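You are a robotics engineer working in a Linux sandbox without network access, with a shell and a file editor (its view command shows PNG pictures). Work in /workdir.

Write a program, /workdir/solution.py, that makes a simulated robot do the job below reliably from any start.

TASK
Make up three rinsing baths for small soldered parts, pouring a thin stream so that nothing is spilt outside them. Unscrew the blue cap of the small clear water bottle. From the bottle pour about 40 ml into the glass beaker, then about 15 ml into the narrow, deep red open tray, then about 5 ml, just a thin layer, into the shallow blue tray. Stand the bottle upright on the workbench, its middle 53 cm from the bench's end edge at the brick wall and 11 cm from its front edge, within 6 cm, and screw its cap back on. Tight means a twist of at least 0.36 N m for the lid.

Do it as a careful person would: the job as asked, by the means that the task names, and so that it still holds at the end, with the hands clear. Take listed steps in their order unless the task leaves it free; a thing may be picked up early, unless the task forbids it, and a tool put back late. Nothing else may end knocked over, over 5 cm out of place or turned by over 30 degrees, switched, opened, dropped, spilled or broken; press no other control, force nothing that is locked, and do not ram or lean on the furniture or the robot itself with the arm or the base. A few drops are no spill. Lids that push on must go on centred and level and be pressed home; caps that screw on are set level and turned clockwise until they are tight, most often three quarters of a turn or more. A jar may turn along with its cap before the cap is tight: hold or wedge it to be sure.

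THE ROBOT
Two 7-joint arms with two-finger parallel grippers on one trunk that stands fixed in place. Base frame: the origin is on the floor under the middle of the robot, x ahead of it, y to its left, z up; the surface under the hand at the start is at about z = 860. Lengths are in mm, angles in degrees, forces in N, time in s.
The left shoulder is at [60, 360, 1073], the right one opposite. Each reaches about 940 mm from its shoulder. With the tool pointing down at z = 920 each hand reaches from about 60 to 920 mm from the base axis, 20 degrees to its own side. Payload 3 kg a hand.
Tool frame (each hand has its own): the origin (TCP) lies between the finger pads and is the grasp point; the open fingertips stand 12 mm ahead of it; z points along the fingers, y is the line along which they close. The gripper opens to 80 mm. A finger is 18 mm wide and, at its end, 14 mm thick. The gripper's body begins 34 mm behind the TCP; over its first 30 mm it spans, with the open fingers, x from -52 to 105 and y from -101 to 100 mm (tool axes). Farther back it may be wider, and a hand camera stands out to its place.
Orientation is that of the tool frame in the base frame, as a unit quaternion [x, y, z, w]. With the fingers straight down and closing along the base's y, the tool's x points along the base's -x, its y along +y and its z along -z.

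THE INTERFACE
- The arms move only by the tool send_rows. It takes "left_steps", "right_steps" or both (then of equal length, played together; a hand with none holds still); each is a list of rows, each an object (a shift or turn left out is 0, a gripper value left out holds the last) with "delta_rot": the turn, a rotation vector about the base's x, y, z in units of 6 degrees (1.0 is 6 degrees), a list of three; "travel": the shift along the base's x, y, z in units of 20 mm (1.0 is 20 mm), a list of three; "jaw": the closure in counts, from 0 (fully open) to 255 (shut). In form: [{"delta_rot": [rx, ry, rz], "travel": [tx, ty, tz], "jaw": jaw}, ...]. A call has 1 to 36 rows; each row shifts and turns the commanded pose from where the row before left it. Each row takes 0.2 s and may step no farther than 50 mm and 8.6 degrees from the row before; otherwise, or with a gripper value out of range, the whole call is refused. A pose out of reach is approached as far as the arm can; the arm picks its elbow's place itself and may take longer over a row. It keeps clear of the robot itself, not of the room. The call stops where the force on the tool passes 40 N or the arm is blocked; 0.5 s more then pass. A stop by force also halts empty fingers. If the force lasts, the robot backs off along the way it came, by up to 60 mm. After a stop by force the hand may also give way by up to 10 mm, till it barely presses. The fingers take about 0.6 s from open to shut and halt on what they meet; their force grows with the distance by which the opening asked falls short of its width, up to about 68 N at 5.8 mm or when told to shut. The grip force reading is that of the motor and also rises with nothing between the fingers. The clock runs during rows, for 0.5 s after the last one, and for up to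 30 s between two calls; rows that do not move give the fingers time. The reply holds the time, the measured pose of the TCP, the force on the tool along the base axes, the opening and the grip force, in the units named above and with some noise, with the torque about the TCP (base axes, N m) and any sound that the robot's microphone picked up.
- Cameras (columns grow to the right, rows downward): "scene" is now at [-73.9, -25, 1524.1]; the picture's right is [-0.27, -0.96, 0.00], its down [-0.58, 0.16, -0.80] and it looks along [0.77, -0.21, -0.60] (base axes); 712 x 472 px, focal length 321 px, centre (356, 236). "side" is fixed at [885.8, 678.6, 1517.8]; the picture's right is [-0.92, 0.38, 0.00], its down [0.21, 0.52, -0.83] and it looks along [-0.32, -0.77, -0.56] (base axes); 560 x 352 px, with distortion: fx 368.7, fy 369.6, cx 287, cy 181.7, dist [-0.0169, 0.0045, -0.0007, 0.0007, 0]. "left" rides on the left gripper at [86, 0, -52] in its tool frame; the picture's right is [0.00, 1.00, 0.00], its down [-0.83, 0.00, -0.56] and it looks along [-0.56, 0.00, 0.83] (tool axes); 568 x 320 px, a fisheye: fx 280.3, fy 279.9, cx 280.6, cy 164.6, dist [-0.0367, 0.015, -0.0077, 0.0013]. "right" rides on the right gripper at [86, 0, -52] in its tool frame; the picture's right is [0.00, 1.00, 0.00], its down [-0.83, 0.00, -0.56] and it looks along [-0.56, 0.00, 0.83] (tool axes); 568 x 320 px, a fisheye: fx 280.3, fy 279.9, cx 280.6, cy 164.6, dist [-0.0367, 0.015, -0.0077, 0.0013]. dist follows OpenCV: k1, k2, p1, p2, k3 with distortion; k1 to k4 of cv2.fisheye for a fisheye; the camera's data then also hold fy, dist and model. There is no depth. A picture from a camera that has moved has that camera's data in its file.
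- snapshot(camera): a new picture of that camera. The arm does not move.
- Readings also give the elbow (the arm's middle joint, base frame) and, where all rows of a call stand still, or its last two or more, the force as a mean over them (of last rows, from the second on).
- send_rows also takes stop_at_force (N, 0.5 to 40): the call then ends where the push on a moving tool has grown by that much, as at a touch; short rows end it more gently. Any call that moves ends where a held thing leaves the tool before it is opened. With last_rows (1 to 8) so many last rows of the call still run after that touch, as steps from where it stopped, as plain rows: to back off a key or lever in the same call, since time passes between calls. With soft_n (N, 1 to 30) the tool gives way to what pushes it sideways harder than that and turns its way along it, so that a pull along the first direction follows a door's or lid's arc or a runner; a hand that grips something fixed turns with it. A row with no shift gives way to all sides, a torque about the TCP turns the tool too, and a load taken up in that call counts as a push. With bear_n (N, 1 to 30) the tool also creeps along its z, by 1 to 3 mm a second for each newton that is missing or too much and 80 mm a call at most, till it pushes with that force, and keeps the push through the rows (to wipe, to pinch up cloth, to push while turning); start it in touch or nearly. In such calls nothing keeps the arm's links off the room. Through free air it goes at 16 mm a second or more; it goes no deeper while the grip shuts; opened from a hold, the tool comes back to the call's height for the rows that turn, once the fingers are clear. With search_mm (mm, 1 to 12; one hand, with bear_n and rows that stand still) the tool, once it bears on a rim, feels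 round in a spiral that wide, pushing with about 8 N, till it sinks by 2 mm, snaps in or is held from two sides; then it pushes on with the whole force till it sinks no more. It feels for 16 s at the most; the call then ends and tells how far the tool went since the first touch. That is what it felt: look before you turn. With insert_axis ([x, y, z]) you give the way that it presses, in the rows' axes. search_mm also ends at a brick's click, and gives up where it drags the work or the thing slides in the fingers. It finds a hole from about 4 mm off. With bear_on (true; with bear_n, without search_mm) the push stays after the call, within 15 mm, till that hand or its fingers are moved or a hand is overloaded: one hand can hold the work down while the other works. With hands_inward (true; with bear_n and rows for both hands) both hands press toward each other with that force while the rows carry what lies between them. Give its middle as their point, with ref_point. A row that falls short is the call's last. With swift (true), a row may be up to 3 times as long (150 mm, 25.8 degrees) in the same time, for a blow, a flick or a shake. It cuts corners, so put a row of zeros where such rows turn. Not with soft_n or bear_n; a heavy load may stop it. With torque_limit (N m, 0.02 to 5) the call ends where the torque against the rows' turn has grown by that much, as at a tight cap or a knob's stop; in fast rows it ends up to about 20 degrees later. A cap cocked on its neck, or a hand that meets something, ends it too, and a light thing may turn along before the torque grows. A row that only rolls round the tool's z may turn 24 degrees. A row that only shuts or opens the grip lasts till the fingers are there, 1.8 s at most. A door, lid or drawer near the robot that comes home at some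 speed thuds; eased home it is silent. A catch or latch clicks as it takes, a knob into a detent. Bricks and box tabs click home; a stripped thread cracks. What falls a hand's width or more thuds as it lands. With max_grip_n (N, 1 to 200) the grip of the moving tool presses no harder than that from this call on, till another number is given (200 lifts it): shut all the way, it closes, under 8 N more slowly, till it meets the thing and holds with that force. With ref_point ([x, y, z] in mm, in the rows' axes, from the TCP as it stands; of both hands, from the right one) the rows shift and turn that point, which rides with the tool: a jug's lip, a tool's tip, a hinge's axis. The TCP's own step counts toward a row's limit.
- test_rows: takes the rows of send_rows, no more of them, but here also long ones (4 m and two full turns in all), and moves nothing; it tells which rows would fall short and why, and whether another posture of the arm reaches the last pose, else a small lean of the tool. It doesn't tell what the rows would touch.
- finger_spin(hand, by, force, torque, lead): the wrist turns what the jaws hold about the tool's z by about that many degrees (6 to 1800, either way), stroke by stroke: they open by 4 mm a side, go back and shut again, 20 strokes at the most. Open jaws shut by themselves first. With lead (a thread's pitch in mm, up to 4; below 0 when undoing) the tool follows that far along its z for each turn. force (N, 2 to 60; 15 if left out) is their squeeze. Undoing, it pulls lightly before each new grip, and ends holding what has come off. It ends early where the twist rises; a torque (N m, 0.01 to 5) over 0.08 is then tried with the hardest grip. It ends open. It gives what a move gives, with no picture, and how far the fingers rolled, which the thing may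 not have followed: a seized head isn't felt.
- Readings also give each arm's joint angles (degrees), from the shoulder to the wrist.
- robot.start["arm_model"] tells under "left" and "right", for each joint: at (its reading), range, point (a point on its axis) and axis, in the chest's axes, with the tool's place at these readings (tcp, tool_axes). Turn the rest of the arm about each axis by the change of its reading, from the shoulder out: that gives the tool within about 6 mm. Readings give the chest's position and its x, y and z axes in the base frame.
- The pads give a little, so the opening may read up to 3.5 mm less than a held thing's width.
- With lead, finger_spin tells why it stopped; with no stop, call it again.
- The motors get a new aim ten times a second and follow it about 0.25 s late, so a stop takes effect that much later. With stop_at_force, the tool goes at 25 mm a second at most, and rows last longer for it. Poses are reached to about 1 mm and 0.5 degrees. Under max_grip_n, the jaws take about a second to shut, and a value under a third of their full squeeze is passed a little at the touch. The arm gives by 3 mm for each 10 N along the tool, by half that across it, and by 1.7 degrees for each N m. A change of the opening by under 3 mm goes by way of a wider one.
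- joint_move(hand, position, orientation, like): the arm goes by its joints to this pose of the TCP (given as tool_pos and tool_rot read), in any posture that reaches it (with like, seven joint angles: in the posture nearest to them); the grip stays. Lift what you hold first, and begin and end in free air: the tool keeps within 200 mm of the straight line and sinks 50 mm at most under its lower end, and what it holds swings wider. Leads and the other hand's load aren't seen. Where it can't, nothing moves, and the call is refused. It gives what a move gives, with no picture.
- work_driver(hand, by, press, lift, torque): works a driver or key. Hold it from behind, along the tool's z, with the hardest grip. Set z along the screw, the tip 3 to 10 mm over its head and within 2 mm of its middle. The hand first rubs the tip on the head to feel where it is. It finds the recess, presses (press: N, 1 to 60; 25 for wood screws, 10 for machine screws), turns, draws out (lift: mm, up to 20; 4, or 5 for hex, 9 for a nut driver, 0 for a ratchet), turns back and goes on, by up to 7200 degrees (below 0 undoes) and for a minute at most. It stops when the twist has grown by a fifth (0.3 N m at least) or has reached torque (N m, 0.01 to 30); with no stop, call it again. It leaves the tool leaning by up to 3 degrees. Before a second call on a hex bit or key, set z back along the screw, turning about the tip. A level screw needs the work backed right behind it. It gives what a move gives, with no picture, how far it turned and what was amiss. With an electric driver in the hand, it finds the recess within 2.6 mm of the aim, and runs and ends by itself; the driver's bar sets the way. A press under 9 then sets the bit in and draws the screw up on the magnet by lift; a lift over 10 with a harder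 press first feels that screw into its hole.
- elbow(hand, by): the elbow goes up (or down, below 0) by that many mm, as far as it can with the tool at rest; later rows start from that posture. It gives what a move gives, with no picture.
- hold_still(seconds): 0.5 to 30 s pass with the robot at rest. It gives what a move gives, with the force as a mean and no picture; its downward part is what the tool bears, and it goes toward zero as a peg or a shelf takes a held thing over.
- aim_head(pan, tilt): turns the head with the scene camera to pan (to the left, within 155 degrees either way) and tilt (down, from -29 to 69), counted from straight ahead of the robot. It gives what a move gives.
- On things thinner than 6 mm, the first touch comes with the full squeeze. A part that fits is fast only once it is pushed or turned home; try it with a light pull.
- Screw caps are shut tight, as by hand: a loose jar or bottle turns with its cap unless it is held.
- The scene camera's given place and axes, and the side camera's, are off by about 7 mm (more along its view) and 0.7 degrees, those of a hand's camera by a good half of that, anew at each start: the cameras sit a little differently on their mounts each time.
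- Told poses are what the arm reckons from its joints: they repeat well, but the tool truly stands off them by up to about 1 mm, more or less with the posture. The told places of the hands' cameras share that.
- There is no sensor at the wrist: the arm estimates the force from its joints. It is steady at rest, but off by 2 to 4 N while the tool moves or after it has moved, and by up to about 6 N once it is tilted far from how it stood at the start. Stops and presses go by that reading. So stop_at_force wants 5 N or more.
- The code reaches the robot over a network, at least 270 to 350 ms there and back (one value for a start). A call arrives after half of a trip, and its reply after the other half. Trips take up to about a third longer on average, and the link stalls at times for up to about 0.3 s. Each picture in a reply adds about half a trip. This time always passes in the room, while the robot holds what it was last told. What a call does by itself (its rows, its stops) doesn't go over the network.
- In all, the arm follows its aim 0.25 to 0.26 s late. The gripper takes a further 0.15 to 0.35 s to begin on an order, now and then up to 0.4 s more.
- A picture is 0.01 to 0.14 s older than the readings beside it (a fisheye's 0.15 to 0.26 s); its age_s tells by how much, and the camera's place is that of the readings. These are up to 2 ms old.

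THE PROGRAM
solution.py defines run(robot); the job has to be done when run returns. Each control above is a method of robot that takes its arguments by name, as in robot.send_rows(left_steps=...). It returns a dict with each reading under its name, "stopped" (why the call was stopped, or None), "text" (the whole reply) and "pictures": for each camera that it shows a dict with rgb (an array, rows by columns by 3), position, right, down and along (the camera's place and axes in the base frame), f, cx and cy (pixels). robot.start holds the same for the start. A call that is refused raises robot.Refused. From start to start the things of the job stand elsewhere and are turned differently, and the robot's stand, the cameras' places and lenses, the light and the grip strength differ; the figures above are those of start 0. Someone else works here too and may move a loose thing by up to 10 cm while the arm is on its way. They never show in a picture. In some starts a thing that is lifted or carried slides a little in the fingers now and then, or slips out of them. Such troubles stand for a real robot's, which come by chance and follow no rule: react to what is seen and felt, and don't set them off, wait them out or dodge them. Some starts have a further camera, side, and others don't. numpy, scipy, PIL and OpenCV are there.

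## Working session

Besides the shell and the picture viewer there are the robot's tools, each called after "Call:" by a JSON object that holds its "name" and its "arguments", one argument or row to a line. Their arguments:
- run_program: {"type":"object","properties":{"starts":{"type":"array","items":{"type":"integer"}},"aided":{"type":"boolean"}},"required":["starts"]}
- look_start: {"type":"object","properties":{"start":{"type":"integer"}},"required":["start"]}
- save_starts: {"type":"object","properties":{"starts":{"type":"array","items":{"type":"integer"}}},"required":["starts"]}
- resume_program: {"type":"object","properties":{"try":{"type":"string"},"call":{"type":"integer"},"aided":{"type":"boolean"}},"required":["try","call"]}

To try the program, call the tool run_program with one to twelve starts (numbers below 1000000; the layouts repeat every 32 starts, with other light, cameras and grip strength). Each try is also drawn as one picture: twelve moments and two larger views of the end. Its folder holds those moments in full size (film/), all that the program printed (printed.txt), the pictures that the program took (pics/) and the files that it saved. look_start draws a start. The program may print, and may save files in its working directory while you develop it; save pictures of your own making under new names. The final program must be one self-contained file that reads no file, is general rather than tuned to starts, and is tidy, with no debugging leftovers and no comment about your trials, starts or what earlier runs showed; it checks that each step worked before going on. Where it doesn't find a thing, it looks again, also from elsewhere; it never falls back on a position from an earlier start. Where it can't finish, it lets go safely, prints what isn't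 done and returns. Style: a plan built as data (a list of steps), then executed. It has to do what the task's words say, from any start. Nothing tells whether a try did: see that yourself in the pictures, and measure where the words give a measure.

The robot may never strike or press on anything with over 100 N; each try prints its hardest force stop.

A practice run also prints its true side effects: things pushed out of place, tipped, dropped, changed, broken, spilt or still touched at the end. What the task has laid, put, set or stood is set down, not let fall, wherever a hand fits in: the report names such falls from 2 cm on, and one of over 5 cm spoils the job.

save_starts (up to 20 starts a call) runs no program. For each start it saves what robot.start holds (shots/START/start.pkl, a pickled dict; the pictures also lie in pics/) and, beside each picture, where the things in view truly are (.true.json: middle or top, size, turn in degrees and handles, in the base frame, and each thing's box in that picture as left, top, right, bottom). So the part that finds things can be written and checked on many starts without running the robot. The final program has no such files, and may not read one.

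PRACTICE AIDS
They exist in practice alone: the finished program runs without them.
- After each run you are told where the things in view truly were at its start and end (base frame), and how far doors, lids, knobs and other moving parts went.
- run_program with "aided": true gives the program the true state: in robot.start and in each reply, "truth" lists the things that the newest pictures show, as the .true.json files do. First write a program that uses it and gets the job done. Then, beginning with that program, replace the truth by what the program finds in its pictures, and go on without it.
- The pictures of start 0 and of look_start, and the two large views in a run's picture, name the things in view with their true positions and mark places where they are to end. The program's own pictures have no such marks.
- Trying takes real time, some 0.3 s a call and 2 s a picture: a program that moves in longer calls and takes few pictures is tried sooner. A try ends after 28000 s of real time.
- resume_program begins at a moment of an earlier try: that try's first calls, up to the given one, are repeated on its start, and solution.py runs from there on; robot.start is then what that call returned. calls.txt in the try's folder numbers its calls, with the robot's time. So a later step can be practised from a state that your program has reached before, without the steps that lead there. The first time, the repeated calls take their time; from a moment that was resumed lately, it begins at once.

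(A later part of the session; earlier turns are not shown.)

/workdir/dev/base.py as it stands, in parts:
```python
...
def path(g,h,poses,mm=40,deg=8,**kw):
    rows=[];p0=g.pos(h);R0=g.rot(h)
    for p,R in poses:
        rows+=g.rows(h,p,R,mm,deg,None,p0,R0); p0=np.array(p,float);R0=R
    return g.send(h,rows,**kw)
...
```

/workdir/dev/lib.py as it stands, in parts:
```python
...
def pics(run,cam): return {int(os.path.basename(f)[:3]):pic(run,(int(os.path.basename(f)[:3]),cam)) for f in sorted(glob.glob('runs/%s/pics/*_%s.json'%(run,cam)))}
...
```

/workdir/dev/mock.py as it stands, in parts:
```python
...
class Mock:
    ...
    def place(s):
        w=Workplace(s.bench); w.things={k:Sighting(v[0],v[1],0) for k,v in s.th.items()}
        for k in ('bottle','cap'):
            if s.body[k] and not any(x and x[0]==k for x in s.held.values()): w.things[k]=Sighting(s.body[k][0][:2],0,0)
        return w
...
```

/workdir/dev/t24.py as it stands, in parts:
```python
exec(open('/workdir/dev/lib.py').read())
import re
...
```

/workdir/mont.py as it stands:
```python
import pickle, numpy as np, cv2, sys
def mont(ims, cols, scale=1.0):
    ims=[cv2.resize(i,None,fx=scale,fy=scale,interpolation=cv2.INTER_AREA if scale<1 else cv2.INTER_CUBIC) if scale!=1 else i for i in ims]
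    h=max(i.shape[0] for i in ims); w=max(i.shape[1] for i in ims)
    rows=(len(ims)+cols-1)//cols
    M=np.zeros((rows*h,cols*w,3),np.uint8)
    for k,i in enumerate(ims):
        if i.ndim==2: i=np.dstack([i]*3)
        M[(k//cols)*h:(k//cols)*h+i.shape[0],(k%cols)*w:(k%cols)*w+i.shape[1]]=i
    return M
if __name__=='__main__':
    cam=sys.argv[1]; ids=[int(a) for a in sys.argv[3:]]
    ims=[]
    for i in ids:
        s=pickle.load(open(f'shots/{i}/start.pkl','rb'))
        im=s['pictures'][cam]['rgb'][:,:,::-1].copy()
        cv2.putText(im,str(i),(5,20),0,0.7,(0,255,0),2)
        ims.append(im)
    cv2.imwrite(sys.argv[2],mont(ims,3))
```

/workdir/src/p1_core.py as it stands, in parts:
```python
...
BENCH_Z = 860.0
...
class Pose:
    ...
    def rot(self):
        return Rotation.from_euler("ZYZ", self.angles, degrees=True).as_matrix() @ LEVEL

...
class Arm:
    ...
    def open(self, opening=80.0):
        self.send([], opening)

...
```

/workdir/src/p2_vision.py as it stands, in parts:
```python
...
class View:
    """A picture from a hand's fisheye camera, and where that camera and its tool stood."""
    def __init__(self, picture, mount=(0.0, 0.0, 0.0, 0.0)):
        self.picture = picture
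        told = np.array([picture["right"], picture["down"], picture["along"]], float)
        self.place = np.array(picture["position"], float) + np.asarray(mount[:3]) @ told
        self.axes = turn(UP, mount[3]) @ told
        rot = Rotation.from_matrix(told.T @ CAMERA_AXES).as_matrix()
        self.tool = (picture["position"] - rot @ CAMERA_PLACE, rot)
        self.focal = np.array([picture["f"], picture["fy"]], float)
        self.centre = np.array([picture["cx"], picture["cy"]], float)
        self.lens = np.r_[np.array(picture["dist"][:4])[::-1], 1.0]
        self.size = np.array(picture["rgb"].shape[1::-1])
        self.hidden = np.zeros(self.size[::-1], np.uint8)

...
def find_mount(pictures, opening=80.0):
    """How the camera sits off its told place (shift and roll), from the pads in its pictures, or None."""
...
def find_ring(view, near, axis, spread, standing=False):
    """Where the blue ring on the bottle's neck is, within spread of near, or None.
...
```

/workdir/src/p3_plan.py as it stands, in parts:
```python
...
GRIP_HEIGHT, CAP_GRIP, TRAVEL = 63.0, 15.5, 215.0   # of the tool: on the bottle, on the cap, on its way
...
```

View /workdir/runs/044_start97/film.png

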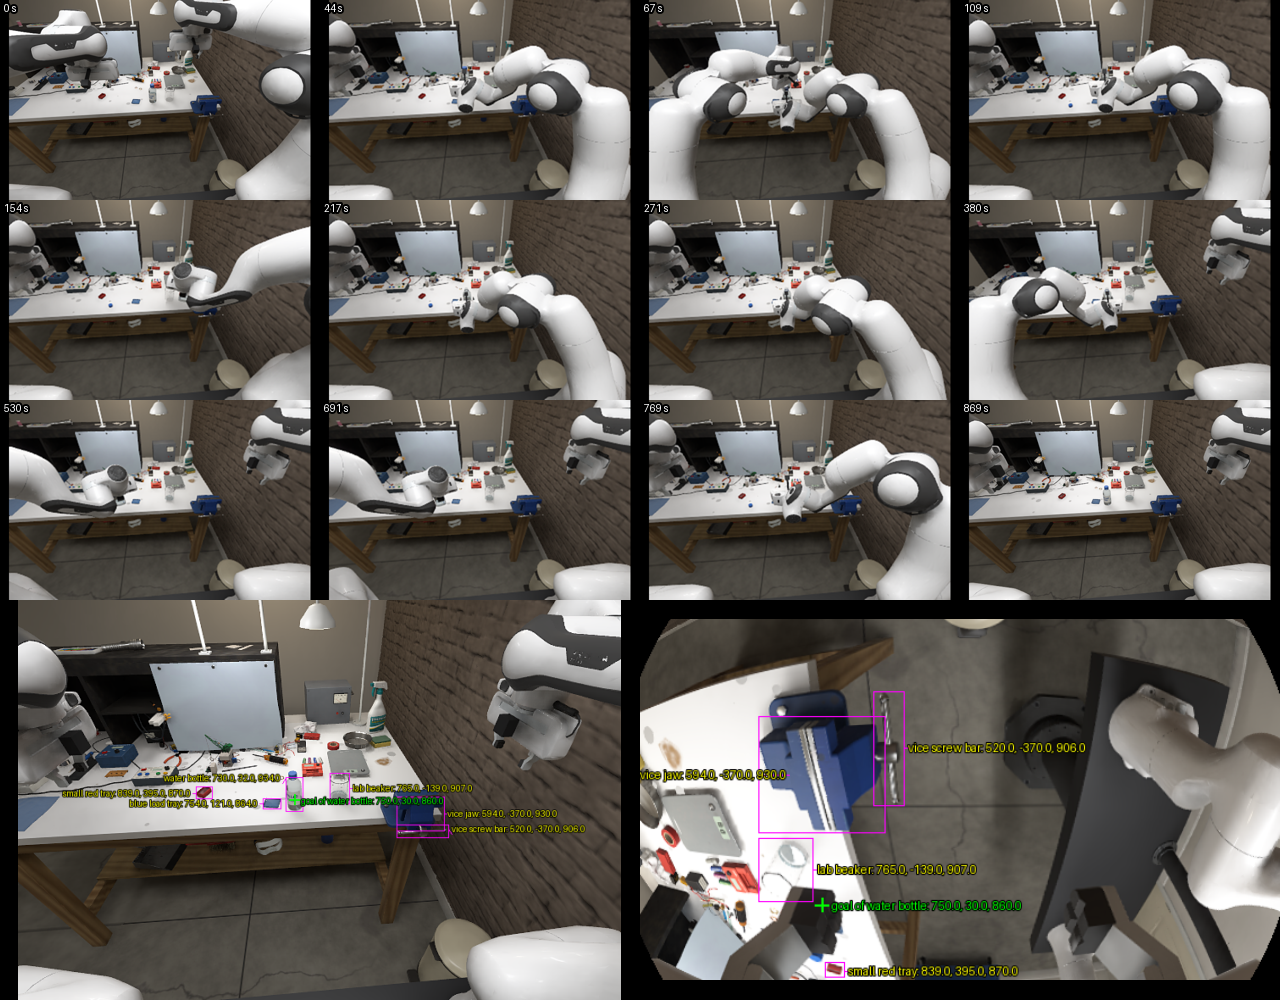

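```bash
cd /workdir && cat > dev/t25.py <<'EOF'
exec(open('/workdir/dev/lib.py').read())
caps=[];ends=[]
for r in sys.argv[1:]:
    run=os.path.basename(r); P={c:pics(run,c) for c in ('left','right')}; out=[]
    for cam in P:
        mount=find_mount(list(P[cam].values())[:3]); mount=np.zeros(4) if mount is None else mount
        for n,p in P[cam].items():
            v=View(p,mount); place,rot=v.tool
            if abs(place[2]-BENCH_Z-TRAVEL)<3 and rot[2,0]>0.99 and n>12:
                for lower,spread in ((0,4),(0,14),(24,14)):
                    ring=find_ring(v,place+rot@(68.3-lower,0,0),rot[:,0],spread)
                    if ring is not None: out.append((n,round(float(((ring-place)@rot)[0]-68.3),1))); break
    print(run,len(out),'looks; slid by',[d for n,d in sorted(out) if d<-0.9],flush=True)
    R=list(P['right'].values()); a=R[-3]['rgb'][:200,170:400].copy()[...,::-1].copy(); cv2.putText(a,run[9:],(4,16),0,0.6,(0,255,0),2); caps.append(a)
n=6
cv2.imwrite('tmp_a.png',np.vstack([np.hstack(caps[i:i+n]) for i in range(0,len(caps),n)]))
EOF
python3 dev/t25.py $(for s in 90 91 92 93 94 97 98 99 100 102 103 104; do echo runs/044_start$s; done)
```

```text
044_start90 9 looks; slid by []
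044_start91 11 looks; slid by []
044_start92 11 looks; slid by []
044_start93 16 looks; slid by [-4.2]
044_start94 17 looks; slid by [-9.6]
044_start97 28 looks; slid by [-6.4, -4.4, -4.9, -3.3, -1.8]
044_start98 12 looks; slid by []
044_start99 10 looks; slid by []
044_start100 10 looks; slid by [-1.1, -1.1, -1.1, -1.1, -1.1]
044_start102 17 looks; slid by [-1.4, -1.3, -41.3, -41.2, -1.2, -1.3]
044_start103 7 looks; slid by []
044_start104 12 looks; slid by [-3.5, -3.6, -1.0, -1.0, -1.1, -1.1]
```

View /workdir/tmp_a.png

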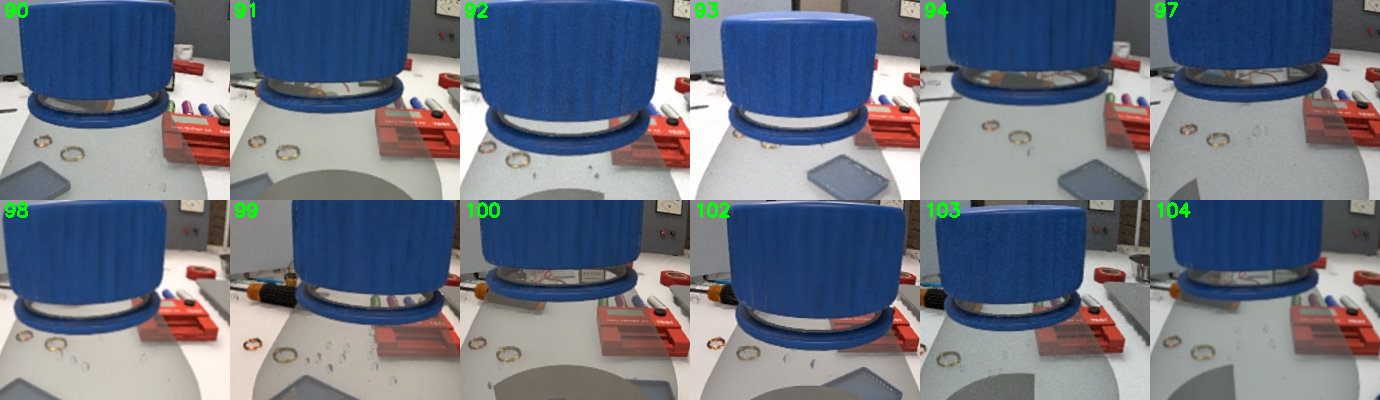

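Call:
{"name": "run_program", "arguments": {
  "starts": [105,106,107,109,110,111,112,113,114,116,117,118]
}}

```text
start 105: the program ran to its end; ended at 396 s after 179 calls; force stops 0; side effects: none; picture: runs/045_start105/film.png
truly, at the start (base frame, mm): water bottle middle [683.0, 49.0, 934.0], turned -13.0 degrees; lab beaker middle [727.0, -330.0, 907.0], turned -82.0 degrees; small red tray middle [846.0, 322.0, 870.0], turned -144.0 degrees; blue load tray middle [764.0, 111.0, 864.0], turned 107.0 degrees; workbench right end top [730.0, -170.0, 860.0], turned -90.0 degrees; vice jaw middle [494.0, -370.0, 930.0], slid to 0.0 (shut 0.0, open 80.0); lid middle [683.0, 49.0, 1003.0], turned -13.0 degrees; vice screw bar middle [420.0, -370.0, 906.0], turned to 0.0 degrees (shut 0.0, open 200.0)
truly, at the end (base frame, mm): water bottle middle [650.0, 35.0, 934.0], turned -14.0 degrees; lab beaker middle [727.0, -330.0, 907.0], turned -82.0 degrees; small red tray middle [846.0, 322.0, 870.0], turned -144.0 degrees; blue load tray middle [764.0, 111.0, 864.0], turned 107.0 degrees; workbench right end top [730.0, -170.0, 860.0], turned -90.0 degrees; vice jaw middle [494.0, -370.0, 930.0], slid to 0.0 (shut 0.0, open 80.0); vice screw bar middle [420.0, -370.0, 906.0], turned to 0.0 degrees (shut 0.0, open 200.0)
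truly, parts that move: vice jaw slides from 0 (shut) to 80 (open) mm: 0 at the start, 0 to 0 on the way, 0 at the end; vice screw bar turns from 0 (shut) to 200 (open) degrees: 0 at the start, 0 to 0 on the way, 0 at the end; crane boom turns from 0 (shut) to 360 (open) degrees: -0 at the start, -0 to -0 on the way, -0 at the end; parts scale tare button slides from 0 (shut) to 2 (open) mm: -0 at the start, -0 to -0 on the way, -0 at the end; test button slides from 0 (shut) to 3 (open) mm: -0 at the start, -0 to -0 on the way, -0 at the end; crane hook turns from -100 (shut) to 100 (open) degrees: -0 at the start, -0 to -0 on the way, -0 at the end; hoist line slides from -44 (shut) to 69 (open) mm: 0 at the start, 0 to 0 on the way, 0 at the end; hook down button slides from 0 (shut) to 3 (open) mm: -0 at the start, -0 to -0 on the way, -0 at the end
39.0 ml are in the beaker.
14.1 ml are in the red tray.
5.7 ml are in the blue tray.
Done.

start 106: the program ran to its end; ended at 525 s after 228 calls; force stops 0; side effects: none; picture: runs/045_start106/film.png
truly, at the start (base frame, mm): water bottle middle [752.0, -133.0, 934.0], turned 63.0 degrees; lab beaker middle [667.0, -291.0, 907.0], turned -121.0 degrees; small red tray middle [717.0, 224.0, 870.0], turned 179.0 degrees; blue load tray middle [823.0, -16.0, 864.0], turned 34.0 degrees; workbench right end top [780.0, -220.0, 860.0], turned -90.0 degrees; vice jaw middle [545.0, -420.0, 930.0], slid to 0.0 (shut 0.0, open 80.0); vice screw bar middle [470.0, -420.0, 906.0], turned to 0.0 degrees (shut 0.0, open 200.0); lid middle [752.0, -133.0, 1003.0], turned 63.0 degrees
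truly, at the end (base frame, mm): water bottle middle [693.0, -23.0, 934.0], turned 86.0 degrees; lab beaker middle [667.0, -291.0, 907.0], turned -121.0 degrees; small red tray middle [717.0, 224.0, 870.0], turned 179.0 degrees; blue load tray middle [823.0, -16.0, 864.0], turned 34.0 degrees; workbench right end top [780.0, -220.0, 860.0], turned -90.0 degrees; vice jaw middle [545.0, -420.0, 930.0], slid to 0.0 (shut 0.0, open 80.0); vice screw bar middle [470.0, -420.0, 906.0], turned to 0.0 degrees (shut 0.0, open 200.0)
truly, parts that move: vice jaw slides from 0 (shut) to 80 (open) mm: 0 at the start, 0 to 0 on the way, 0 at the end; vice screw bar turns from 0 (shut) to 200 (open) degrees: 0 at the start, 0 to 0 on the way, 0 at the end; crane boom turns from 0 (shut) to 360 (open) degrees: -0 at the start, -0 to -0 on the way, -0 at the end; parts scale tare button slides from 0 (shut) to 2 (open) mm: -0 at the start, -0 to -0 on the way, -0 at the end; test button slides from 0 (shut) to 3 (open) mm: -0 at the start, -0 to -0 on the way, -0 at the end; hook down button slides from 0 (shut) to 3 (open) mm: -0 at the start, -0 to -0 on the way, -0 at the end; hook up button slides from 0 (shut) to 3 (open) mm: -0 at the start, -0 to -0 on the way, -0 at the end; speed dial turns from -60 (shut) to 60 (open) degrees: -0 at the start, -0 to -0 on the way, -0 at the end
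39.4 ml are in the beaker.
14.2 ml are in the red tray.
4.5 ml are in the blue tray.
Done.

start 107: the program ran to its end; ended at 493 s after 217 calls; force stops 0; side effects: none; picture: runs/045_start107/film.png
truly, at the start (base frame, mm): water bottle middle [692.0, -132.0, 934.0], turned 135.0 degrees; lab beaker middle [741.0, -235.0, 907.0], turned -146.0 degrees; small red tray middle [843.0, 352.0, 870.0], turned 165.0 degrees; blue load tray middle [869.0, 42.0, 864.0], turned 171.0 degrees; workbench right end top [780.0, -170.0, 860.0], turned -90.0 degrees; vice jaw middle [544.0, -370.0, 930.0], slid to 0.0 (shut 0.0, open 80.0); lid middle [692.0, -132.0, 1003.0], turned 135.0 degrees; vice screw bar middle [470.0, -370.0, 906.0], turned to 0.0 degrees (shut 0.0, open 200.0)
truly, at the end (base frame, mm): water bottle middle [701.0, 38.0, 934.0], turned 162.0 degrees; lab beaker middle [741.0, -235.0, 907.0], turned -146.0 degrees; small red tray middle [843.0, 352.0, 870.0], turned 165.0 degrees; blue load tray middle [869.0, 42.0, 864.0], turned 171.0 degrees; workbench right end top [780.0, -170.0, 860.0], turned -90.0 degrees; vice jaw middle [544.0, -370.0, 930.0], slid to 0.0 (shut 0.0, open 80.0); vice screw bar middle [470.0, -370.0, 906.0], turned to 0.0 degrees (shut 0.0, open 200.0)
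truly, parts that move: vice jaw slides from 0 (shut) to 80 (open) mm: 0 at the start, 0 to 0 on the way, 0 at the end; vice screw bar turns from 0 (shut) to 200 (open) degrees: 0 at the start, 0 to 0 on the way, 0 at the end; crane boom turns from 0 (shut) to 360 (open) degrees: -0 at the start, -0 to -0 on the way, -0 at the end; parts scale tare button slides from 0 (shut) to 2 (open) mm: -0 at the start, -0 to -0 on the way, -0 at the end; test button slides from 0 (shut) to 3 (open) mm: -0 at the start, -0 to -0 on the way, -0 at the end; hook down button slides from 0 (shut) to 3 (open) mm: -0 at the start, -0 to -0 on the way, -0 at the end; hook up button slides from 0 (shut) to 3 (open) mm: -0 at the start, -0 to -0 on the way, -0 at the end; crane hook turns from -100 (shut) to 100 (open) degrees: -0 at the start, -0 to -0 on the way, -0 at the end
42.7 ml are in the beaker.
14.9 ml are in the red tray.
4.5 ml are in the blue tray.
Done.

start 109: the program ran to its end; ended at 423 s after 187 calls; force stops 0; side effects: none; picture: runs/045_start109/film.png
truly, at the start (base frame, mm): water bottle middle [682.0, -81.0, 934.0], turned -131.0 degrees; lab beaker middle [676.0, -240.0, 907.0], turned -144.0 degrees; small red tray middle [898.0, 252.0, 870.0], turned 172.0 degrees; blue load tray middle [797.0, -103.0, 864.0], turned 66.0 degrees; workbench right end top [780.0, -220.0, 860.0], turned -90.0 degrees; lid middle [682.0, -81.0, 1003.0], turned -131.0 degrees; vice jaw middle [544.0, -420.0, 930.0], slid to 0.0 (shut 0.0, open 80.0); vice screw bar middle [470.0, -420.0, 906.0], turned to 0.0 degrees (shut 0.0, open 200.0); parts scale tare button middle [879.0, -315.0, 879.0], slid to -0.0 (shut 0.0, open 2.0)
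truly, at the end (base frame, mm): water bottle middle [700.0, -12.0, 934.0], turned -135.0 degrees; lab beaker middle [676.0, -240.0, 907.0], turned -144.0 degrees; small red tray middle [898.0, 252.0, 870.0], turned 172.0 degrees; blue load tray middle [797.0, -103.0, 864.0], turned 66.0 degrees; workbench right end top [780.0, -220.0, 860.0], turned -90.0 degrees; vice jaw middle [544.0, -420.0, 930.0], slid to 0.0 (shut 0.0, open 80.0); vice screw bar middle [470.0, -420.0, 906.0], turned to 0.0 degrees (shut 0.0, open 200.0)
truly, parts that move: vice jaw slides from 0 (shut) to 80 (open) mm: 0 at the start, 0 to 0 on the way, 0 at the end; vice screw bar turns from 0 (shut) to 200 (open) degrees: 0 at the start, 0 to 0 on the way, 0 at the end; parts scale tare button slides from 0 (shut) to 2 (open) mm: -0 at the start, -0 to -0 on the way, -0 at the end; crane boom turns from 0 (shut) to 360 (open) degrees: -0 at the start, -0 to -0 on the way, -0 at the end; test button slides from 0 (shut) to 3 (open) mm: -0 at the start, -0 to -0 on the way, -0 at the end; crane hook turns from -100 (shut) to 100 (open) degrees: -0 at the start, -0 to -0 on the way, -0 at the end; hoist line slides from -44 (shut) to 69 (open) mm: 0 at the start, 0 to 0 on the way, 0 at the end; slewing gear turns from 0 (shut) to 360 (open) degrees: -0 at the start, -0 to -0 on the way, -0 at the end
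39.3 ml are in the beaker.
14.2 ml are in the red tray.
4.5 ml are in the blue tray.
Done.

start 110: the program ran to its end; ended at 691 s after 324 calls; force stops 0; side effects: none; picture: runs/045_start110/film.png
truly, at the start (base frame, mm): water bottle middle [666.0, -201.0, 934.0], turned 169.0 degrees; lab beaker middle [767.0, -130.0, 907.0], turned -123.0 degrees; small red tray middle [768.0, 254.0, 870.0], turned -14.0 degrees; blue load tray middle [777.0, 0.0, 864.0], turned -91.0 degrees; workbench right end top [780.0, -220.0, 860.0], turned -90.0 degrees; lid middle [666.0, -201.0, 1003.0], turned 169.0 degrees; vice jaw middle [544.0, -420.0, 930.0], slid to 0.0 (shut 0.0, open 80.0); vice screw bar middle [470.0, -420.0, 906.0], turned to 0.0 degrees (shut 0.0, open 200.0); parts scale tare button middle [879.0, -315.0, 879.0], slid to -0.0 (shut 0.0, open 2.0)
truly, at the end (base frame, mm): water bottle middle [699.0, -12.0, 934.0], turned -164.0 degrees; lab beaker middle [767.0, -130.0, 907.0], turned -123.0 degrees; small red tray middle [768.0, 254.0, 870.0], turned -14.0 degrees; blue load tray middle [777.0, 0.0, 864.0], turned -91.0 degrees; workbench right end top [780.0, -220.0, 860.0], turned -90.0 degrees; vice jaw middle [544.0, -420.0, 930.0], slid to 0.0 (shut 0.0, open 80.0); vice screw bar middle [470.0, -420.0, 906.0], turned to 0.0 degrees (shut 0.0, open 200.0)
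truly, parts that move: vice jaw slides from 0 (shut) to 80 (open) mm: 0 at the start, 0 to 0 on the way, 0 at the end; vice screw bar turns from 0 (shut) to 200 (open) degrees: 0 at the start, 0 to 0 on the way, 0 at the end; parts scale tare button slides from 0 (shut) to 2 (open) mm: -0 at the start, -0 to -0 on the way, -0 at the end; crane boom turns from 0 (shut) to 360 (open) degrees: -0 at the start, -0 to -0 on the way, -0 at the end; test button slides from 0 (shut) to 3 (open) mm: -0 at the start, -0 to -0 on the way, -0 at the end; hook down button slides from 0 (shut) to 3 (open) mm: -0 at the start, -0 to -0 on the way, -0 at the end; hook up button slides from 0 (shut) to 3 (open) mm: -0 at the start, -0 to -0 on the way, -0 at the end; speed dial turns from -60 (shut) to 60 (open) degrees: -0 at the start, -0 to -0 on the way, -0 at the end
41.2 ml are in the beaker.
16.1 ml are in the red tray.
4.3 ml are in the blue tray.
Done.

start 111: the program ran to its end; ended at 495 s after 204 calls; force stops 0; side effects: none; picture: runs/045_start111/film.png
truly, at the start (base frame, mm): water bottle middle [761.0, 39.0, 934.0], turned -13.0 degrees; lab beaker middle [780.0, -359.0, 907.0], turned -41.0 degrees; small red tray middle [720.0, 295.0, 870.0], turned -144.0 degrees; blue load tray middle [843.0, 47.0, 864.0], turned 63.0 degrees; workbench right end top [830.0, -170.0, 860.0], turned -90.0 degrees; vice jaw middle [595.0, -370.0, 930.0], slid to 0.0 (shut 0.0, open 80.0); lid middle [761.0, 39.0, 1003.0], turned -13.0 degrees; vice screw bar middle [520.0, -370.0, 906.0], turned to 0.0 degrees (shut 0.0, open 200.0)
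truly, at the end (base frame, mm): water bottle middle [738.0, 42.0, 934.0], turned -12.0 degrees; lab beaker middle [780.0, -359.0, 907.0], turned -41.0 degrees; small red tray middle [720.0, 295.0, 870.0], turned -144.0 degrees; blue load tray middle [843.0, 47.0, 864.0], turned 63.0 degrees; workbench right end top [830.0, -170.0, 860.0], turned -90.0 degrees; vice screw bar middle [520.0, -370.0, 906.0], turned to 0.0 degrees (shut 0.0, open 200.0); vice jaw middle [595.0, -370.0, 930.0], slid to 0.0 (shut 0.0, open 80.0)
truly, parts that move: vice jaw slides from 0 (shut) to 80 (open) mm: 0 at the start, 0 to 0 on the way, 0 at the end; vice screw bar turns from 0 (shut) to 200 (open) degrees: 0 at the start, 0 to 0 on the way, 0 at the end; crane boom turns from 0 (shut) to 360 (open) degrees: -0 at the start, -0 to -0 on the way, -0 at the end; parts scale tare button slides from 0 (shut) to 2 (open) mm: -0 at the start, -0 to -0 on the way, -0 at the end; test button slides from 0 (shut) to 3 (open) mm: -0 at the start, -0 to -0 on the way, -0 at the end; hook down button slides from 0 (shut) to 3 (open) mm: -0 at the start, -0 to -0 on the way, -0 at the end; hook up button slides from 0 (shut) to 3 (open) mm: -0 at the start, -0 to -0 on the way, -0 at the end; swing right button slides from 0 (shut) to 3 (open) mm: -0 at the start, -0 to -0 on the way, -0 at the end
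40.1 ml are in the beaker.
14.9 ml are in the red tray.
4.7 ml are in the blue tray.
Done.

start 112: the program ran to its end; ended at 444 s after 186 calls; force stops 0; side effects: none; picture: runs/045_start112/film.png
truly, at the start (base frame, mm): water bottle middle [627.0, -251.0, 934.0], turned 161.0 degrees; lab beaker middle [702.0, -394.0, 907.0], turned -23.0 degrees; small red tray middle [714.0, 277.0, 870.0], turned 80.0 degrees; blue load tray middle [721.0, 111.0, 864.0], turned -103.0 degrees; workbench right end top [730.0, -170.0, 860.0], turned -90.0 degrees; lid middle [627.0, -251.0, 1003.0], turned 161.0 degrees; vice jaw middle [494.0, -370.0, 930.0], slid to 0.0 (shut 0.0, open 80.0); vice screw bar middle [420.0, -370.0, 906.0], turned to 0.0 degrees (shut 0.0, open 200.0)
truly, at the end (base frame, mm): water bottle middle [650.0, 36.0, 934.0], turned -127.0 degrees; lab beaker middle [702.0, -394.0, 907.0], turned -23.0 degrees; small red tray middle [714.0, 277.0, 870.0], turned 80.0 degrees; blue load tray middle [721.0, 111.0, 864.0], turned -103.0 degrees; workbench right end top [730.0, -170.0, 860.0], turned -90.0 degrees; vice jaw middle [494.0, -370.0, 930.0], slid to 0.0 (shut 0.0, open 80.0); vice screw bar middle [420.0, -370.0, 906.0], turned to 0.0 degrees (shut 0.0, open 200.0)
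truly, parts that move: vice jaw slides from 0 (shut) to 80 (open) mm: 0 at the start, 0 to 0 on the way, 0 at the end; vice screw bar turns from 0 (shut) to 200 (open) degrees: 0 at the start, 0 to 0 on the way, 0 at the end; crane boom turns from 0 (shut) to 360 (open) degrees: -0 at the start, -0 to -0 on the way, -0 at the end; parts scale tare button slides from 0 (shut) to 2 (open) mm: -0 at the start, -0 to -0 on the way, -0 at the end; test button slides from 0 (shut) to 3 (open) mm: -0 at the start, -0 to -0 on the way, -0 at the end; hook down button slides from 0 (shut) to 3 (open) mm: -0 at the start, -0 to -0 on the way, -0 at the end; hook up button slides from 0 (shut) to 3 (open) mm: -0 at the start, -0 to -0 on the way, -0 at the end; speed dial turns from -60 (shut) to 60 (open) degrees: -0 at the start, -0 to -0 on the way, -0 at the end
39.2 ml are in the beaker.
14.7 ml are in the red tray.
4.5 ml are in the blue tray.
Done.

start 113: the program ran to its end; ended at 555 s after 264 calls; force stops 0; side effects: none; picture: runs/045_start113/film.png
truly, at the start (base frame, mm): water bottle middle [684.0, -131.0, 934.0], turned -177.0 degrees; lab beaker middle [797.0, -106.0, 907.0], turned -86.0 degrees; small red tray middle [713.0, 151.0, 870.0], turned 79.0 degrees; blue load tray middle [793.0, -10.0, 864.0], turned 73.0 degrees; workbench right end top [780.0, -220.0, 860.0], turned -90.0 degrees; vice jaw middle [545.0, -420.0, 930.0], slid to 0.0 (shut 0.0, open 80.0); lid middle [684.0, -131.0, 1003.0], turned -177.0 degrees; vice screw bar middle [470.0, -420.0, 906.0], turned to 0.0 degrees (shut 0.0, open 200.0)
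truly, at the end (base frame, mm): water bottle middle [698.0, -22.0, 934.0], turned -169.0 degrees; lab beaker middle [797.0, -106.0, 907.0], turned -86.0 degrees; small red tray middle [713.0, 151.0, 870.0], turned 79.0 degrees; blue load tray middle [793.0, -10.0, 864.0], turned 73.0 degrees; workbench right end top [780.0, -220.0, 860.0], turned -90.0 degrees; vice jaw middle [545.0, -420.0, 930.0], slid to 0.0 (shut 0.0, open 80.0); vice screw bar middle [470.0, -420.0, 906.0], turned to 0.0 degrees (shut 0.0, open 200.0)
truly, parts that move: vice jaw slides from 0 (shut) to 80 (open) mm: 0 at the start, 0 to 0 on the way, 0 at the end; vice screw bar turns from 0 (shut) to 200 (open) degrees: 0 at the start, 0 to 0 on the way, 0 at the end; crane boom turns from 0 (shut) to 360 (open) degrees: -0 at the start, -0 to -0 on the way, -0 at the end; parts scale tare button slides from 0 (shut) to 2 (open) mm: -0 at the start, -0 to -0 on the way, -0 at the end; test button slides from 0 (shut) to 3 (open) mm: -0 at the start, -0 to -0 on the way, -0 at the end; hook down button slides from 0 (shut) to 3 (open) mm: -0 at the start, -0 to -0 on the way, -0 at the end; crane hook turns from -100 (shut) to 100 (open) degrees: -0 at the start, -0 to -0 on the way, -0 at the end; hoist line slides from -44 (shut) to 69 (open) mm: 0 at the start, 0 to 0 on the way, 0 at the end
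39.7 ml are in the beaker.
15.3 ml are in the red tray.
4.6 ml are in the blue tray.
Done.

start 114: the program ran to its end; ended at 375 s after 169 calls; force stops 0; side effects: none; picture: runs/045_start114/film.png
truly, at the start (base frame, mm): water bottle middle [661.0, -304.0, 934.0], turned 5.0 degrees; lab beaker middle [751.0, -229.0, 907.0], turned -97.0 degrees; small red tray middle [756.0, 151.0, 870.0], turned -10.0 degrees; blue load tray middle [776.0, 2.0, 864.0], turned 79.0 degrees; workbench right end top [780.0, -220.0, 860.0], turned -90.0 degrees; lid middle [661.0, -304.0, 1003.0], turned 5.0 degrees; vice jaw middle [545.0, -420.0, 930.0], slid to 0.0 (shut 0.0, open 80.0); vice screw bar middle [470.0, -420.0, 906.0], turned to 0.0 degrees (shut 0.0, open 200.0)
truly, at the end (base frame, mm): water bottle middle [692.0, -21.0, 934.0], turned 4.0 degrees; lab beaker middle [751.0, -229.0, 907.0], turned -98.0 degrees; small red tray middle [756.0, 151.0, 870.0], turned -10.0 degrees; blue load tray middle [776.0, 2.0, 864.0], turned 79.0 degrees; workbench right end top [780.0, -220.0, 860.0], turned -90.0 degrees; vice jaw middle [545.0, -420.0, 930.0], slid to 0.0 (shut 0.0, open 80.0); vice screw bar middle [470.0, -420.0, 906.0], turned to 0.0 degrees (shut 0.0, open 200.0)
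truly, parts that move: vice jaw slides from 0 (shut) to 80 (open) mm: 0 at the start, 0 to 0 on the way, 0 at the end; vice screw bar turns from 0 (shut) to 200 (open) degrees: 0 at the start, 0 to 0 on the way, 0 at the end; crane boom turns from 0 (shut) to 360 (open) degrees: -0 at the start, -0 to -0 on the way, -0 at the end; parts scale tare button slides from 0 (shut) to 2 (open) mm: -0 at the start, -0 to -0 on the way, -0 at the end; test button slides from 0 (shut) to 3 (open) mm: -0 at the start, -0 to -0 on the way, -0 at the end; hook down button slides from 0 (shut) to 3 (open) mm: -0 at the start, -0 to -0 on the way, -0 at the end; crane hook turns from -100 (shut) to 100 (open) degrees: -0 at the start, -0 to -0 on the way, -0 at the end; hook up button slides from 0 (shut) to 3 (open) mm: -0 at the start, -0 to -0 on the way, -0 at the end
40.1 ml are in the beaker.
15.4 ml are in the red tray.
4.6 ml are in the blue tray.
Done.

start 116: the program ran to its end; ended at 456 s after 196 calls; force stops 0; side effects: none; picture: runs/045_start116/film.png
truly, at the start (base frame, mm): water bottle middle [642.0, -39.0, 934.0], turned 53.0 degrees; lab beaker middle [715.0, -414.0, 907.0], turned -58.0 degrees; small red tray middle [809.0, 235.0, 870.0], turned -127.0 degrees; blue load tray middle [734.0, -49.0, 864.0], turned -109.0 degrees; workbench right end top [730.0, -220.0, 860.0], turned -90.0 degrees; lid middle [642.0, -39.0, 1003.0], turned 53.0 degrees; vice jaw middle [494.0, -420.0, 930.0], slid to 0.0 (shut 0.0, open 80.0); vice screw bar middle [420.0, -420.0, 906.0], turned to 0.0 degrees (shut 0.0, open 200.0)
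truly, at the end (base frame, mm): water bottle middle [651.0, -19.0, 934.0], turned 53.0 degrees; lab beaker middle [715.0, -414.0, 907.0], turned -58.0 degrees; small red tray middle [809.0, 235.0, 870.0], turned -127.0 degrees; blue load tray middle [734.0, -49.0, 864.0], turned -109.0 degrees; workbench right end top [730.0, -220.0, 860.0], turned -90.0 degrees; vice jaw middle [494.0, -420.0, 930.0], slid to 0.0 (shut 0.0, open 80.0); vice screw bar middle [420.0, -420.0, 906.0], turned to 0.0 degrees (shut 0.0, open 200.0)
truly, parts that move: vice jaw slides from 0 (shut) to 80 (open) mm: 0 at the start, 0 to 0 on the way, 0 at the end; vice screw bar turns from 0 (shut) to 200 (open) degrees: 0 at the start, 0 to 0 on the way, 0 at the end; crane boom turns from 0 (shut) to 360 (open) degrees: -0 at the start, -0 to -0 on the way, -0 at the end; parts scale tare button slides from 0 (shut) to 2 (open) mm: -0 at the start, -0 to -0 on the way, -0 at the end; test button slides from 0 (shut) to 3 (open) mm: -0 at the start, -0 to -0 on the way, -0 at the end; crane hook turns from -100 (shut) to 100 (open) degrees: -0 at the start, -0 to -0 on the way, -0 at the end; hoist line slides from -44 (shut) to 69 (open) mm: 0 at the start, 0 to 0 on the way, 0 at the end; hoist line knot turns from 0 (shut) to 360 (open) degrees: -0 at the start, -0 to -0 on the way, -0 at the end
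39.9 ml are in the beaker.
16.7 ml are in the red tray.
4.5 ml are in the blue tray.
Done.

start 117: the program ran to its end; ended at 597 s after 265 calls; force stops 0; side effects: none; picture: runs/045_start117/film.png
truly, at the start (base frame, mm): water bottle middle [677.0, -223.0, 934.0], turned -135.0 degrees; lab beaker middle [818.0, -360.0, 907.0], turned -5.0 degrees; small red tray middle [713.0, 276.0, 870.0], turned 111.0 degrees; blue load tray middle [829.0, -39.0, 864.0], turned -171.0 degrees; workbench right end top [780.0, -170.0, 860.0], turned -90.0 degrees; lid middle [677.0, -223.0, 1003.0], turned -135.0 degrees; vice jaw middle [545.0, -370.0, 930.0], slid to 0.0 (shut 0.0, open 80.0); vice screw bar middle [470.0, -370.0, 906.0], turned to 0.0 degrees (shut 0.0, open 200.0)
truly, at the end (base frame, mm): water bottle middle [700.0, 38.0, 934.0], turned -75.0 degrees; lab beaker middle [818.0, -360.0, 907.0], turned -5.0 degrees; small red tray middle [713.0, 276.0, 870.0], turned 111.0 degrees; blue load tray middle [829.0, -39.0, 864.0], turned -171.0 degrees; workbench right end top [780.0, -170.0, 860.0], turned -90.0 degrees; vice jaw middle [545.0, -370.0, 930.0], slid to 0.0 (shut 0.0, open 80.0); vice screw bar middle [470.0, -370.0, 906.0], turned to 0.0 degrees (shut 0.0, open 200.0)
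truly, parts that move: vice jaw slides from 0 (shut) to 80 (open) mm: 0 at the start, 0 to 0 on the way, 0 at the end; vice screw bar turns from 0 (shut) to 200 (open) degrees: 0 at the start, 0 to 0 on the way, 0 at the end; crane boom turns from 0 (shut) to 360 (open) degrees: -0 at the start, -0 to -0 on the way, -0 at the end; parts scale tare button slides from 0 (shut) to 2 (open) mm: -0 at the start, -0 to -0 on the way, -0 at the end; test button slides from 0 (shut) to 3 (open) mm: -0 at the start, -0 to -0 on the way, -0 at the end; hook down button slides from 0 (shut) to 3 (open) mm: -0 at the start, -0 to -0 on the way, -0 at the end; hook up button slides from 0 (shut) to 3 (open) mm: -0 at the start, -0 to -0 on the way, -0 at the end; speed dial turns from -60 (shut) to 60 (open) degrees: -0 at the start, -0 to -0 on the way, -0 at the end
40.0 ml are in the beaker.
15.5 ml are in the red tray.
4.4 ml are in the blue tray.
Done.

start 118: the program ran to its end; ended at 442 s after 194 calls; force stops 0; side effects: none; picture: runs/045_start118/film.png
truly, at the start (base frame, mm): water bottle middle [630.0, -69.0, 934.0], turned -157.0 degrees; lab beaker middle [645.0, -200.0, 907.0], turned -23.0 degrees; small red tray middle [678.0, 343.0, 870.0], turned -140.0 degrees; blue load tray middle [832.0, 40.0, 864.0], turned -5.0 degrees; workbench right end top [730.0, -170.0, 860.0], turned -90.0 degrees; lid middle [630.0, -69.0, 1003.0], turned -157.0 degrees; vice jaw middle [494.0, -370.0, 930.0], slid to 0.0 (shut 0.0, open 80.0); vice screw bar middle [420.0, -370.0, 906.0], turned to 0.0 degrees (shut 0.0, open 200.0); crane boom middle [970.0, 346.0, 952.0], turned to -0.0 degrees (shut 0.0, open 360.0); solder coil middle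 [923.0, 395.0, 917.0], turned -118.0 degrees
truly, at the end (base frame, mm): water bottle middle [650.0, 35.0, 934.0], turned -144.0 degrees; lab beaker middle [645.0, -200.0, 907.0], turned -23.0 degrees; small red tray middle [678.0, 343.0, 870.0], turned -140.0 degrees; blue load tray middle [832.0, 40.0, 864.0], turned -5.0 degrees; workbench right end top [730.0, -170.0, 860.0], turned -90.0 degrees; vice jaw middle [494.0, -370.0, 930.0], slid to 0.0 (shut 0.0, open 80.0); vice screw bar middle [420.0, -370.0, 906.0], turned to 0.0 degrees (shut 0.0, open 200.0)
truly, parts that move: vice jaw slides from 0 (shut) to 80 (open) mm: 0 at the start, 0 to 0 on the way, 0 at the end; vice screw bar turns from 0 (shut) to 200 (open) degrees: 0 at the start, 0 to 0 on the way, 0 at the end; crane boom turns from 0 (shut) to 360 (open) degrees: -0 at the start, -0 to -0 on the way, -0 at the end; parts scale tare button slides from 0 (shut) to 2 (open) mm: -0 at the start, -0 to -0 on the way, -0 at the end; test button slides from 0 (shut) to 3 (open) mm: -0 at the start, -0 to -0 on the way, -0 at the end; hook down button slides from 0 (shut) to 3 (open) mm: -0 at the start, -0 to -0 on the way, -0 at the end; hook up button slides from 0 (shut) to 3 (open) mm: -0 at the start, -0 to -0 on the way, -0 at the end; swing right button slides from 0 (shut) to 3 (open) mm: -0 at the start, -0 to -0 on the way, -0 at the end
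41.2 ml are in the beaker.
15.5 ml are in the red tray.
4.7 ml are in the blue tray.
Done.
```

```bash
cd /workdir && cmp solution.py final_044.py && echo same && python3 dev/t25.py $(for s in 105 106 107 109 110 111 112 113 114 116 117 118; do echo runs/045_start$s; done)
```

```text
same
045_start105 9 looks; slid by []
045_start106 12 looks; slid by []
045_start107 12 looks; slid by []
045_start109 11 looks; slid by []
045_start110 21 looks; slid by [-1.3, -1.0, -2.6, -1.3, -1.7, -1.4, -5.2, -3.2, -4.8, -5.0]
045_start111 12 looks; slid by []
045_start112 10 looks; slid by [-1.0, -1.1, -1.1, -1.2, -1.0]
045_start113 19 looks; slid by [-1.0]
045_start114 7 looks; slid by []
045_start116 11 looks; slid by []
045_start117 15 looks; slid by [-1.1, -1.1, -1.1, -1.1, -1.1, -8.8]
045_start118 10 looks; slid by []
```

View /workdir/tmp_a.png

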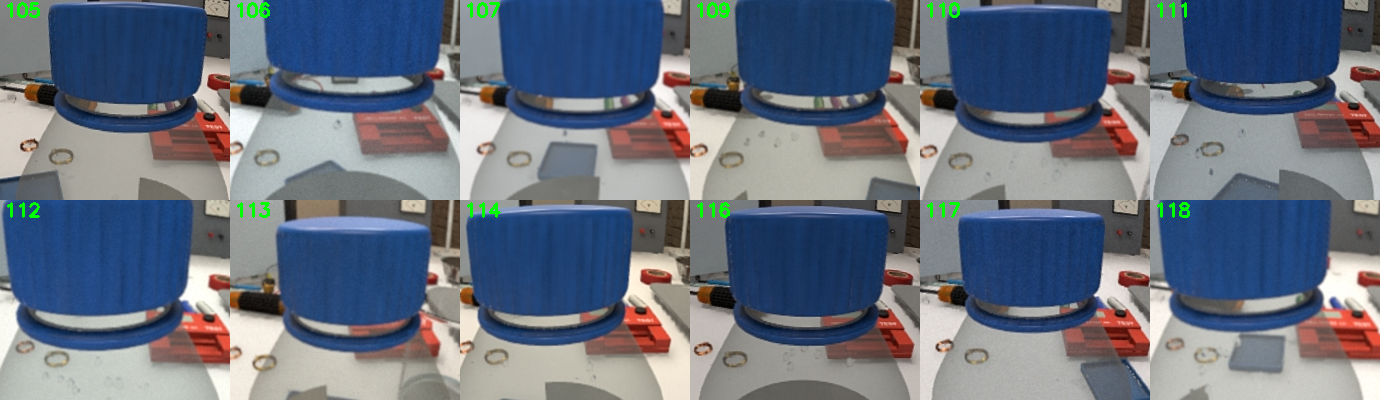

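```bash
cd /workdir && for s in 106 110 113 117; do echo "== $s"; cat runs/045_start$s/printed.txt | tail -30; done; cat dev/t25.py
```

```text
== 106
39.4 ml are in the beaker.
14.2 ml are in the red tray.
4.5 ml are in the blue tray.
Done.
== 110
41.2 ml are in the beaker.
16.1 ml are in the red tray.
4.3 ml are in the blue tray.
Done.
== 113
39.7 ml are in the beaker.
15.3 ml are in the red tray.
4.6 ml are in the blue tray.
Done.
== 117
40.0 ml are in the beaker.
15.5 ml are in the red tray.
4.4 ml are in the blue tray.
Done.
exec(open('/workdir/dev/lib.py').read())
caps=[];ends=[]
for r in sys.argv[1:]:
    run=os.path.basename(r); P={c:pics(run,c) for c in ('left','right')}; out=[]
    for cam in P:
        mount=find_mount(list(P[cam].values())[:3]); mount=np.zeros(4) if mount is None else mount
        for n,p in P[cam].items():
            v=View(p,mount); place,rot=v.tool
            if abs(place[2]-BENCH_Z-TRAVEL)<3 and rot[2,0]>0.99 and n>12:
                for lower,spread in ((0,4),(0,14),(24,14)):
                    ring=find_ring(v,place+rot@(68.3-lower,0,0),rot[:,0],spread)
                    if ring is not None: out.append((n,round(float(((ring-place)@rot)[0]-68.3),1))); break
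    print(run,len(out),'looks; slid by',[d for n,d in sorted(out) if d<-0.9],flush=True)
    R=list(P['right'].values()); a=R[-3]['rgb'][:200,170:400].copy()[...,::-1].copy(); cv2.putText(a,run[9:],(4,16),0,0.6,(0,255,0),2); caps.append(a)
n=6
cv2.imwrite('tmp_a.png',np.vstack([np.hstack(caps[i:i+n]) for i in range(0,len(caps),n)]))
```

```bash
cd /workdir && cat > dev/t26.py <<'EOF'
exec(open('/workdir/dev/lib.py').read())
out=[]
for s in (106,111,112,118):
    run=f'045_start{s}'; R=list(pics(run,'right').values()); p=R[-3]
    print(s, np.round(p['position'],1), np.round(p['along'],3))
    a=p['rgb'][:170,150:420][...,::-1].copy(); a=cv2.resize(a,None,fx=2.6,fy=2.6,interpolation=cv2.INTER_CUBIC)
    cv2.putText(a,str(s),(4,24),0,0.9,(0,255,0),2); out.append(a)
cv2.imwrite('tmp_b.png',np.vstack([np.hstack(out[:2]),np.hstack(out[2:])]))
EOF
python3 dev/t26.py; for s in 106 111; do echo == $s; tail -32 runs/045_start$s/calls.txt | cut -c1-230; done
```

```text
106 [ 647.8  -14.4 1010.4] [ 0.823 -0.062 -0.565]
111 [ 685.7   42.8 1009.8] [ 0.827 -0.011 -0.563]
112 [ 596.4   33.2 1010. ] [ 0.824  0.022 -0.566]
118 [ 596.5   32.3 1009.8] [ 0.823  0.026 -0.567]
== 106
197 443.7 s send_rows
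198 444.1 s snapshot
199 447.1 s send_rows
200 449.1 s send_rows
201 449.5 s snapshot
202 452.0 s send_rows
203 455.6 s send_rows
204 456.0 s snapshot
205 458.1 s send_rows
206 459.3 s send_rows
207 461.4 s send_rows
208 469.6 s send_rows
209 470.7 s send_rows
210 476.6 s send_rows
211 479.7 s send_rows
212 481.6 s send_rows
213 487.6 s send_rows
214 490.7 s send_rows
215 492.4 s send_rows
216 499.1 s send_rows
217 502.0 s send_rows
218 503.6 s send_rows
219 506.8 s send_rows
220 508.0 s send_rows
221 512.6 s send_rows
222 513.0 s snapshot
223 514.7 s send_rows
224 516.2 s send_rows
225 516.6 s snapshot
226 519.8 s send_rows
227 520.1 s snapshot
228 525.2 s send_rows
== 111
173 400.9 s send_rows
174 402.0 s send_rows
175 404.9 s send_rows
176 405.2 s snapshot
177 411.2 s send_rows
178 411.6 s snapshot
179 414.5 s send_rows
180 416.6 s send_rows
181 417.0 s snapshot
182 419.5 s send_rows
183 423.4 s send_rows
184 423.9 s snapshot
185 426.1 s send_rows
186 428.2 s send_rows
187 446.3 s send_rows
188 447.4 s send_rows
189 453.3 s send_rows
190 457.2 s send_rows
191 459.0 s send_rows
192 464.8 s send_rows
193 468.2 s send_rows
194 469.9 s send_rows
195 476.6 s send_rows
196 478.1 s send_rows
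197 482.2 s send_rows
198 482.7 s snapshot
199 484.7 s send_rows
200 486.1 s send_rows
201 486.5 s snapshot
202 489.7 s send_rows
203 490.1 s snapshot
204 495.2 s send_rows
```

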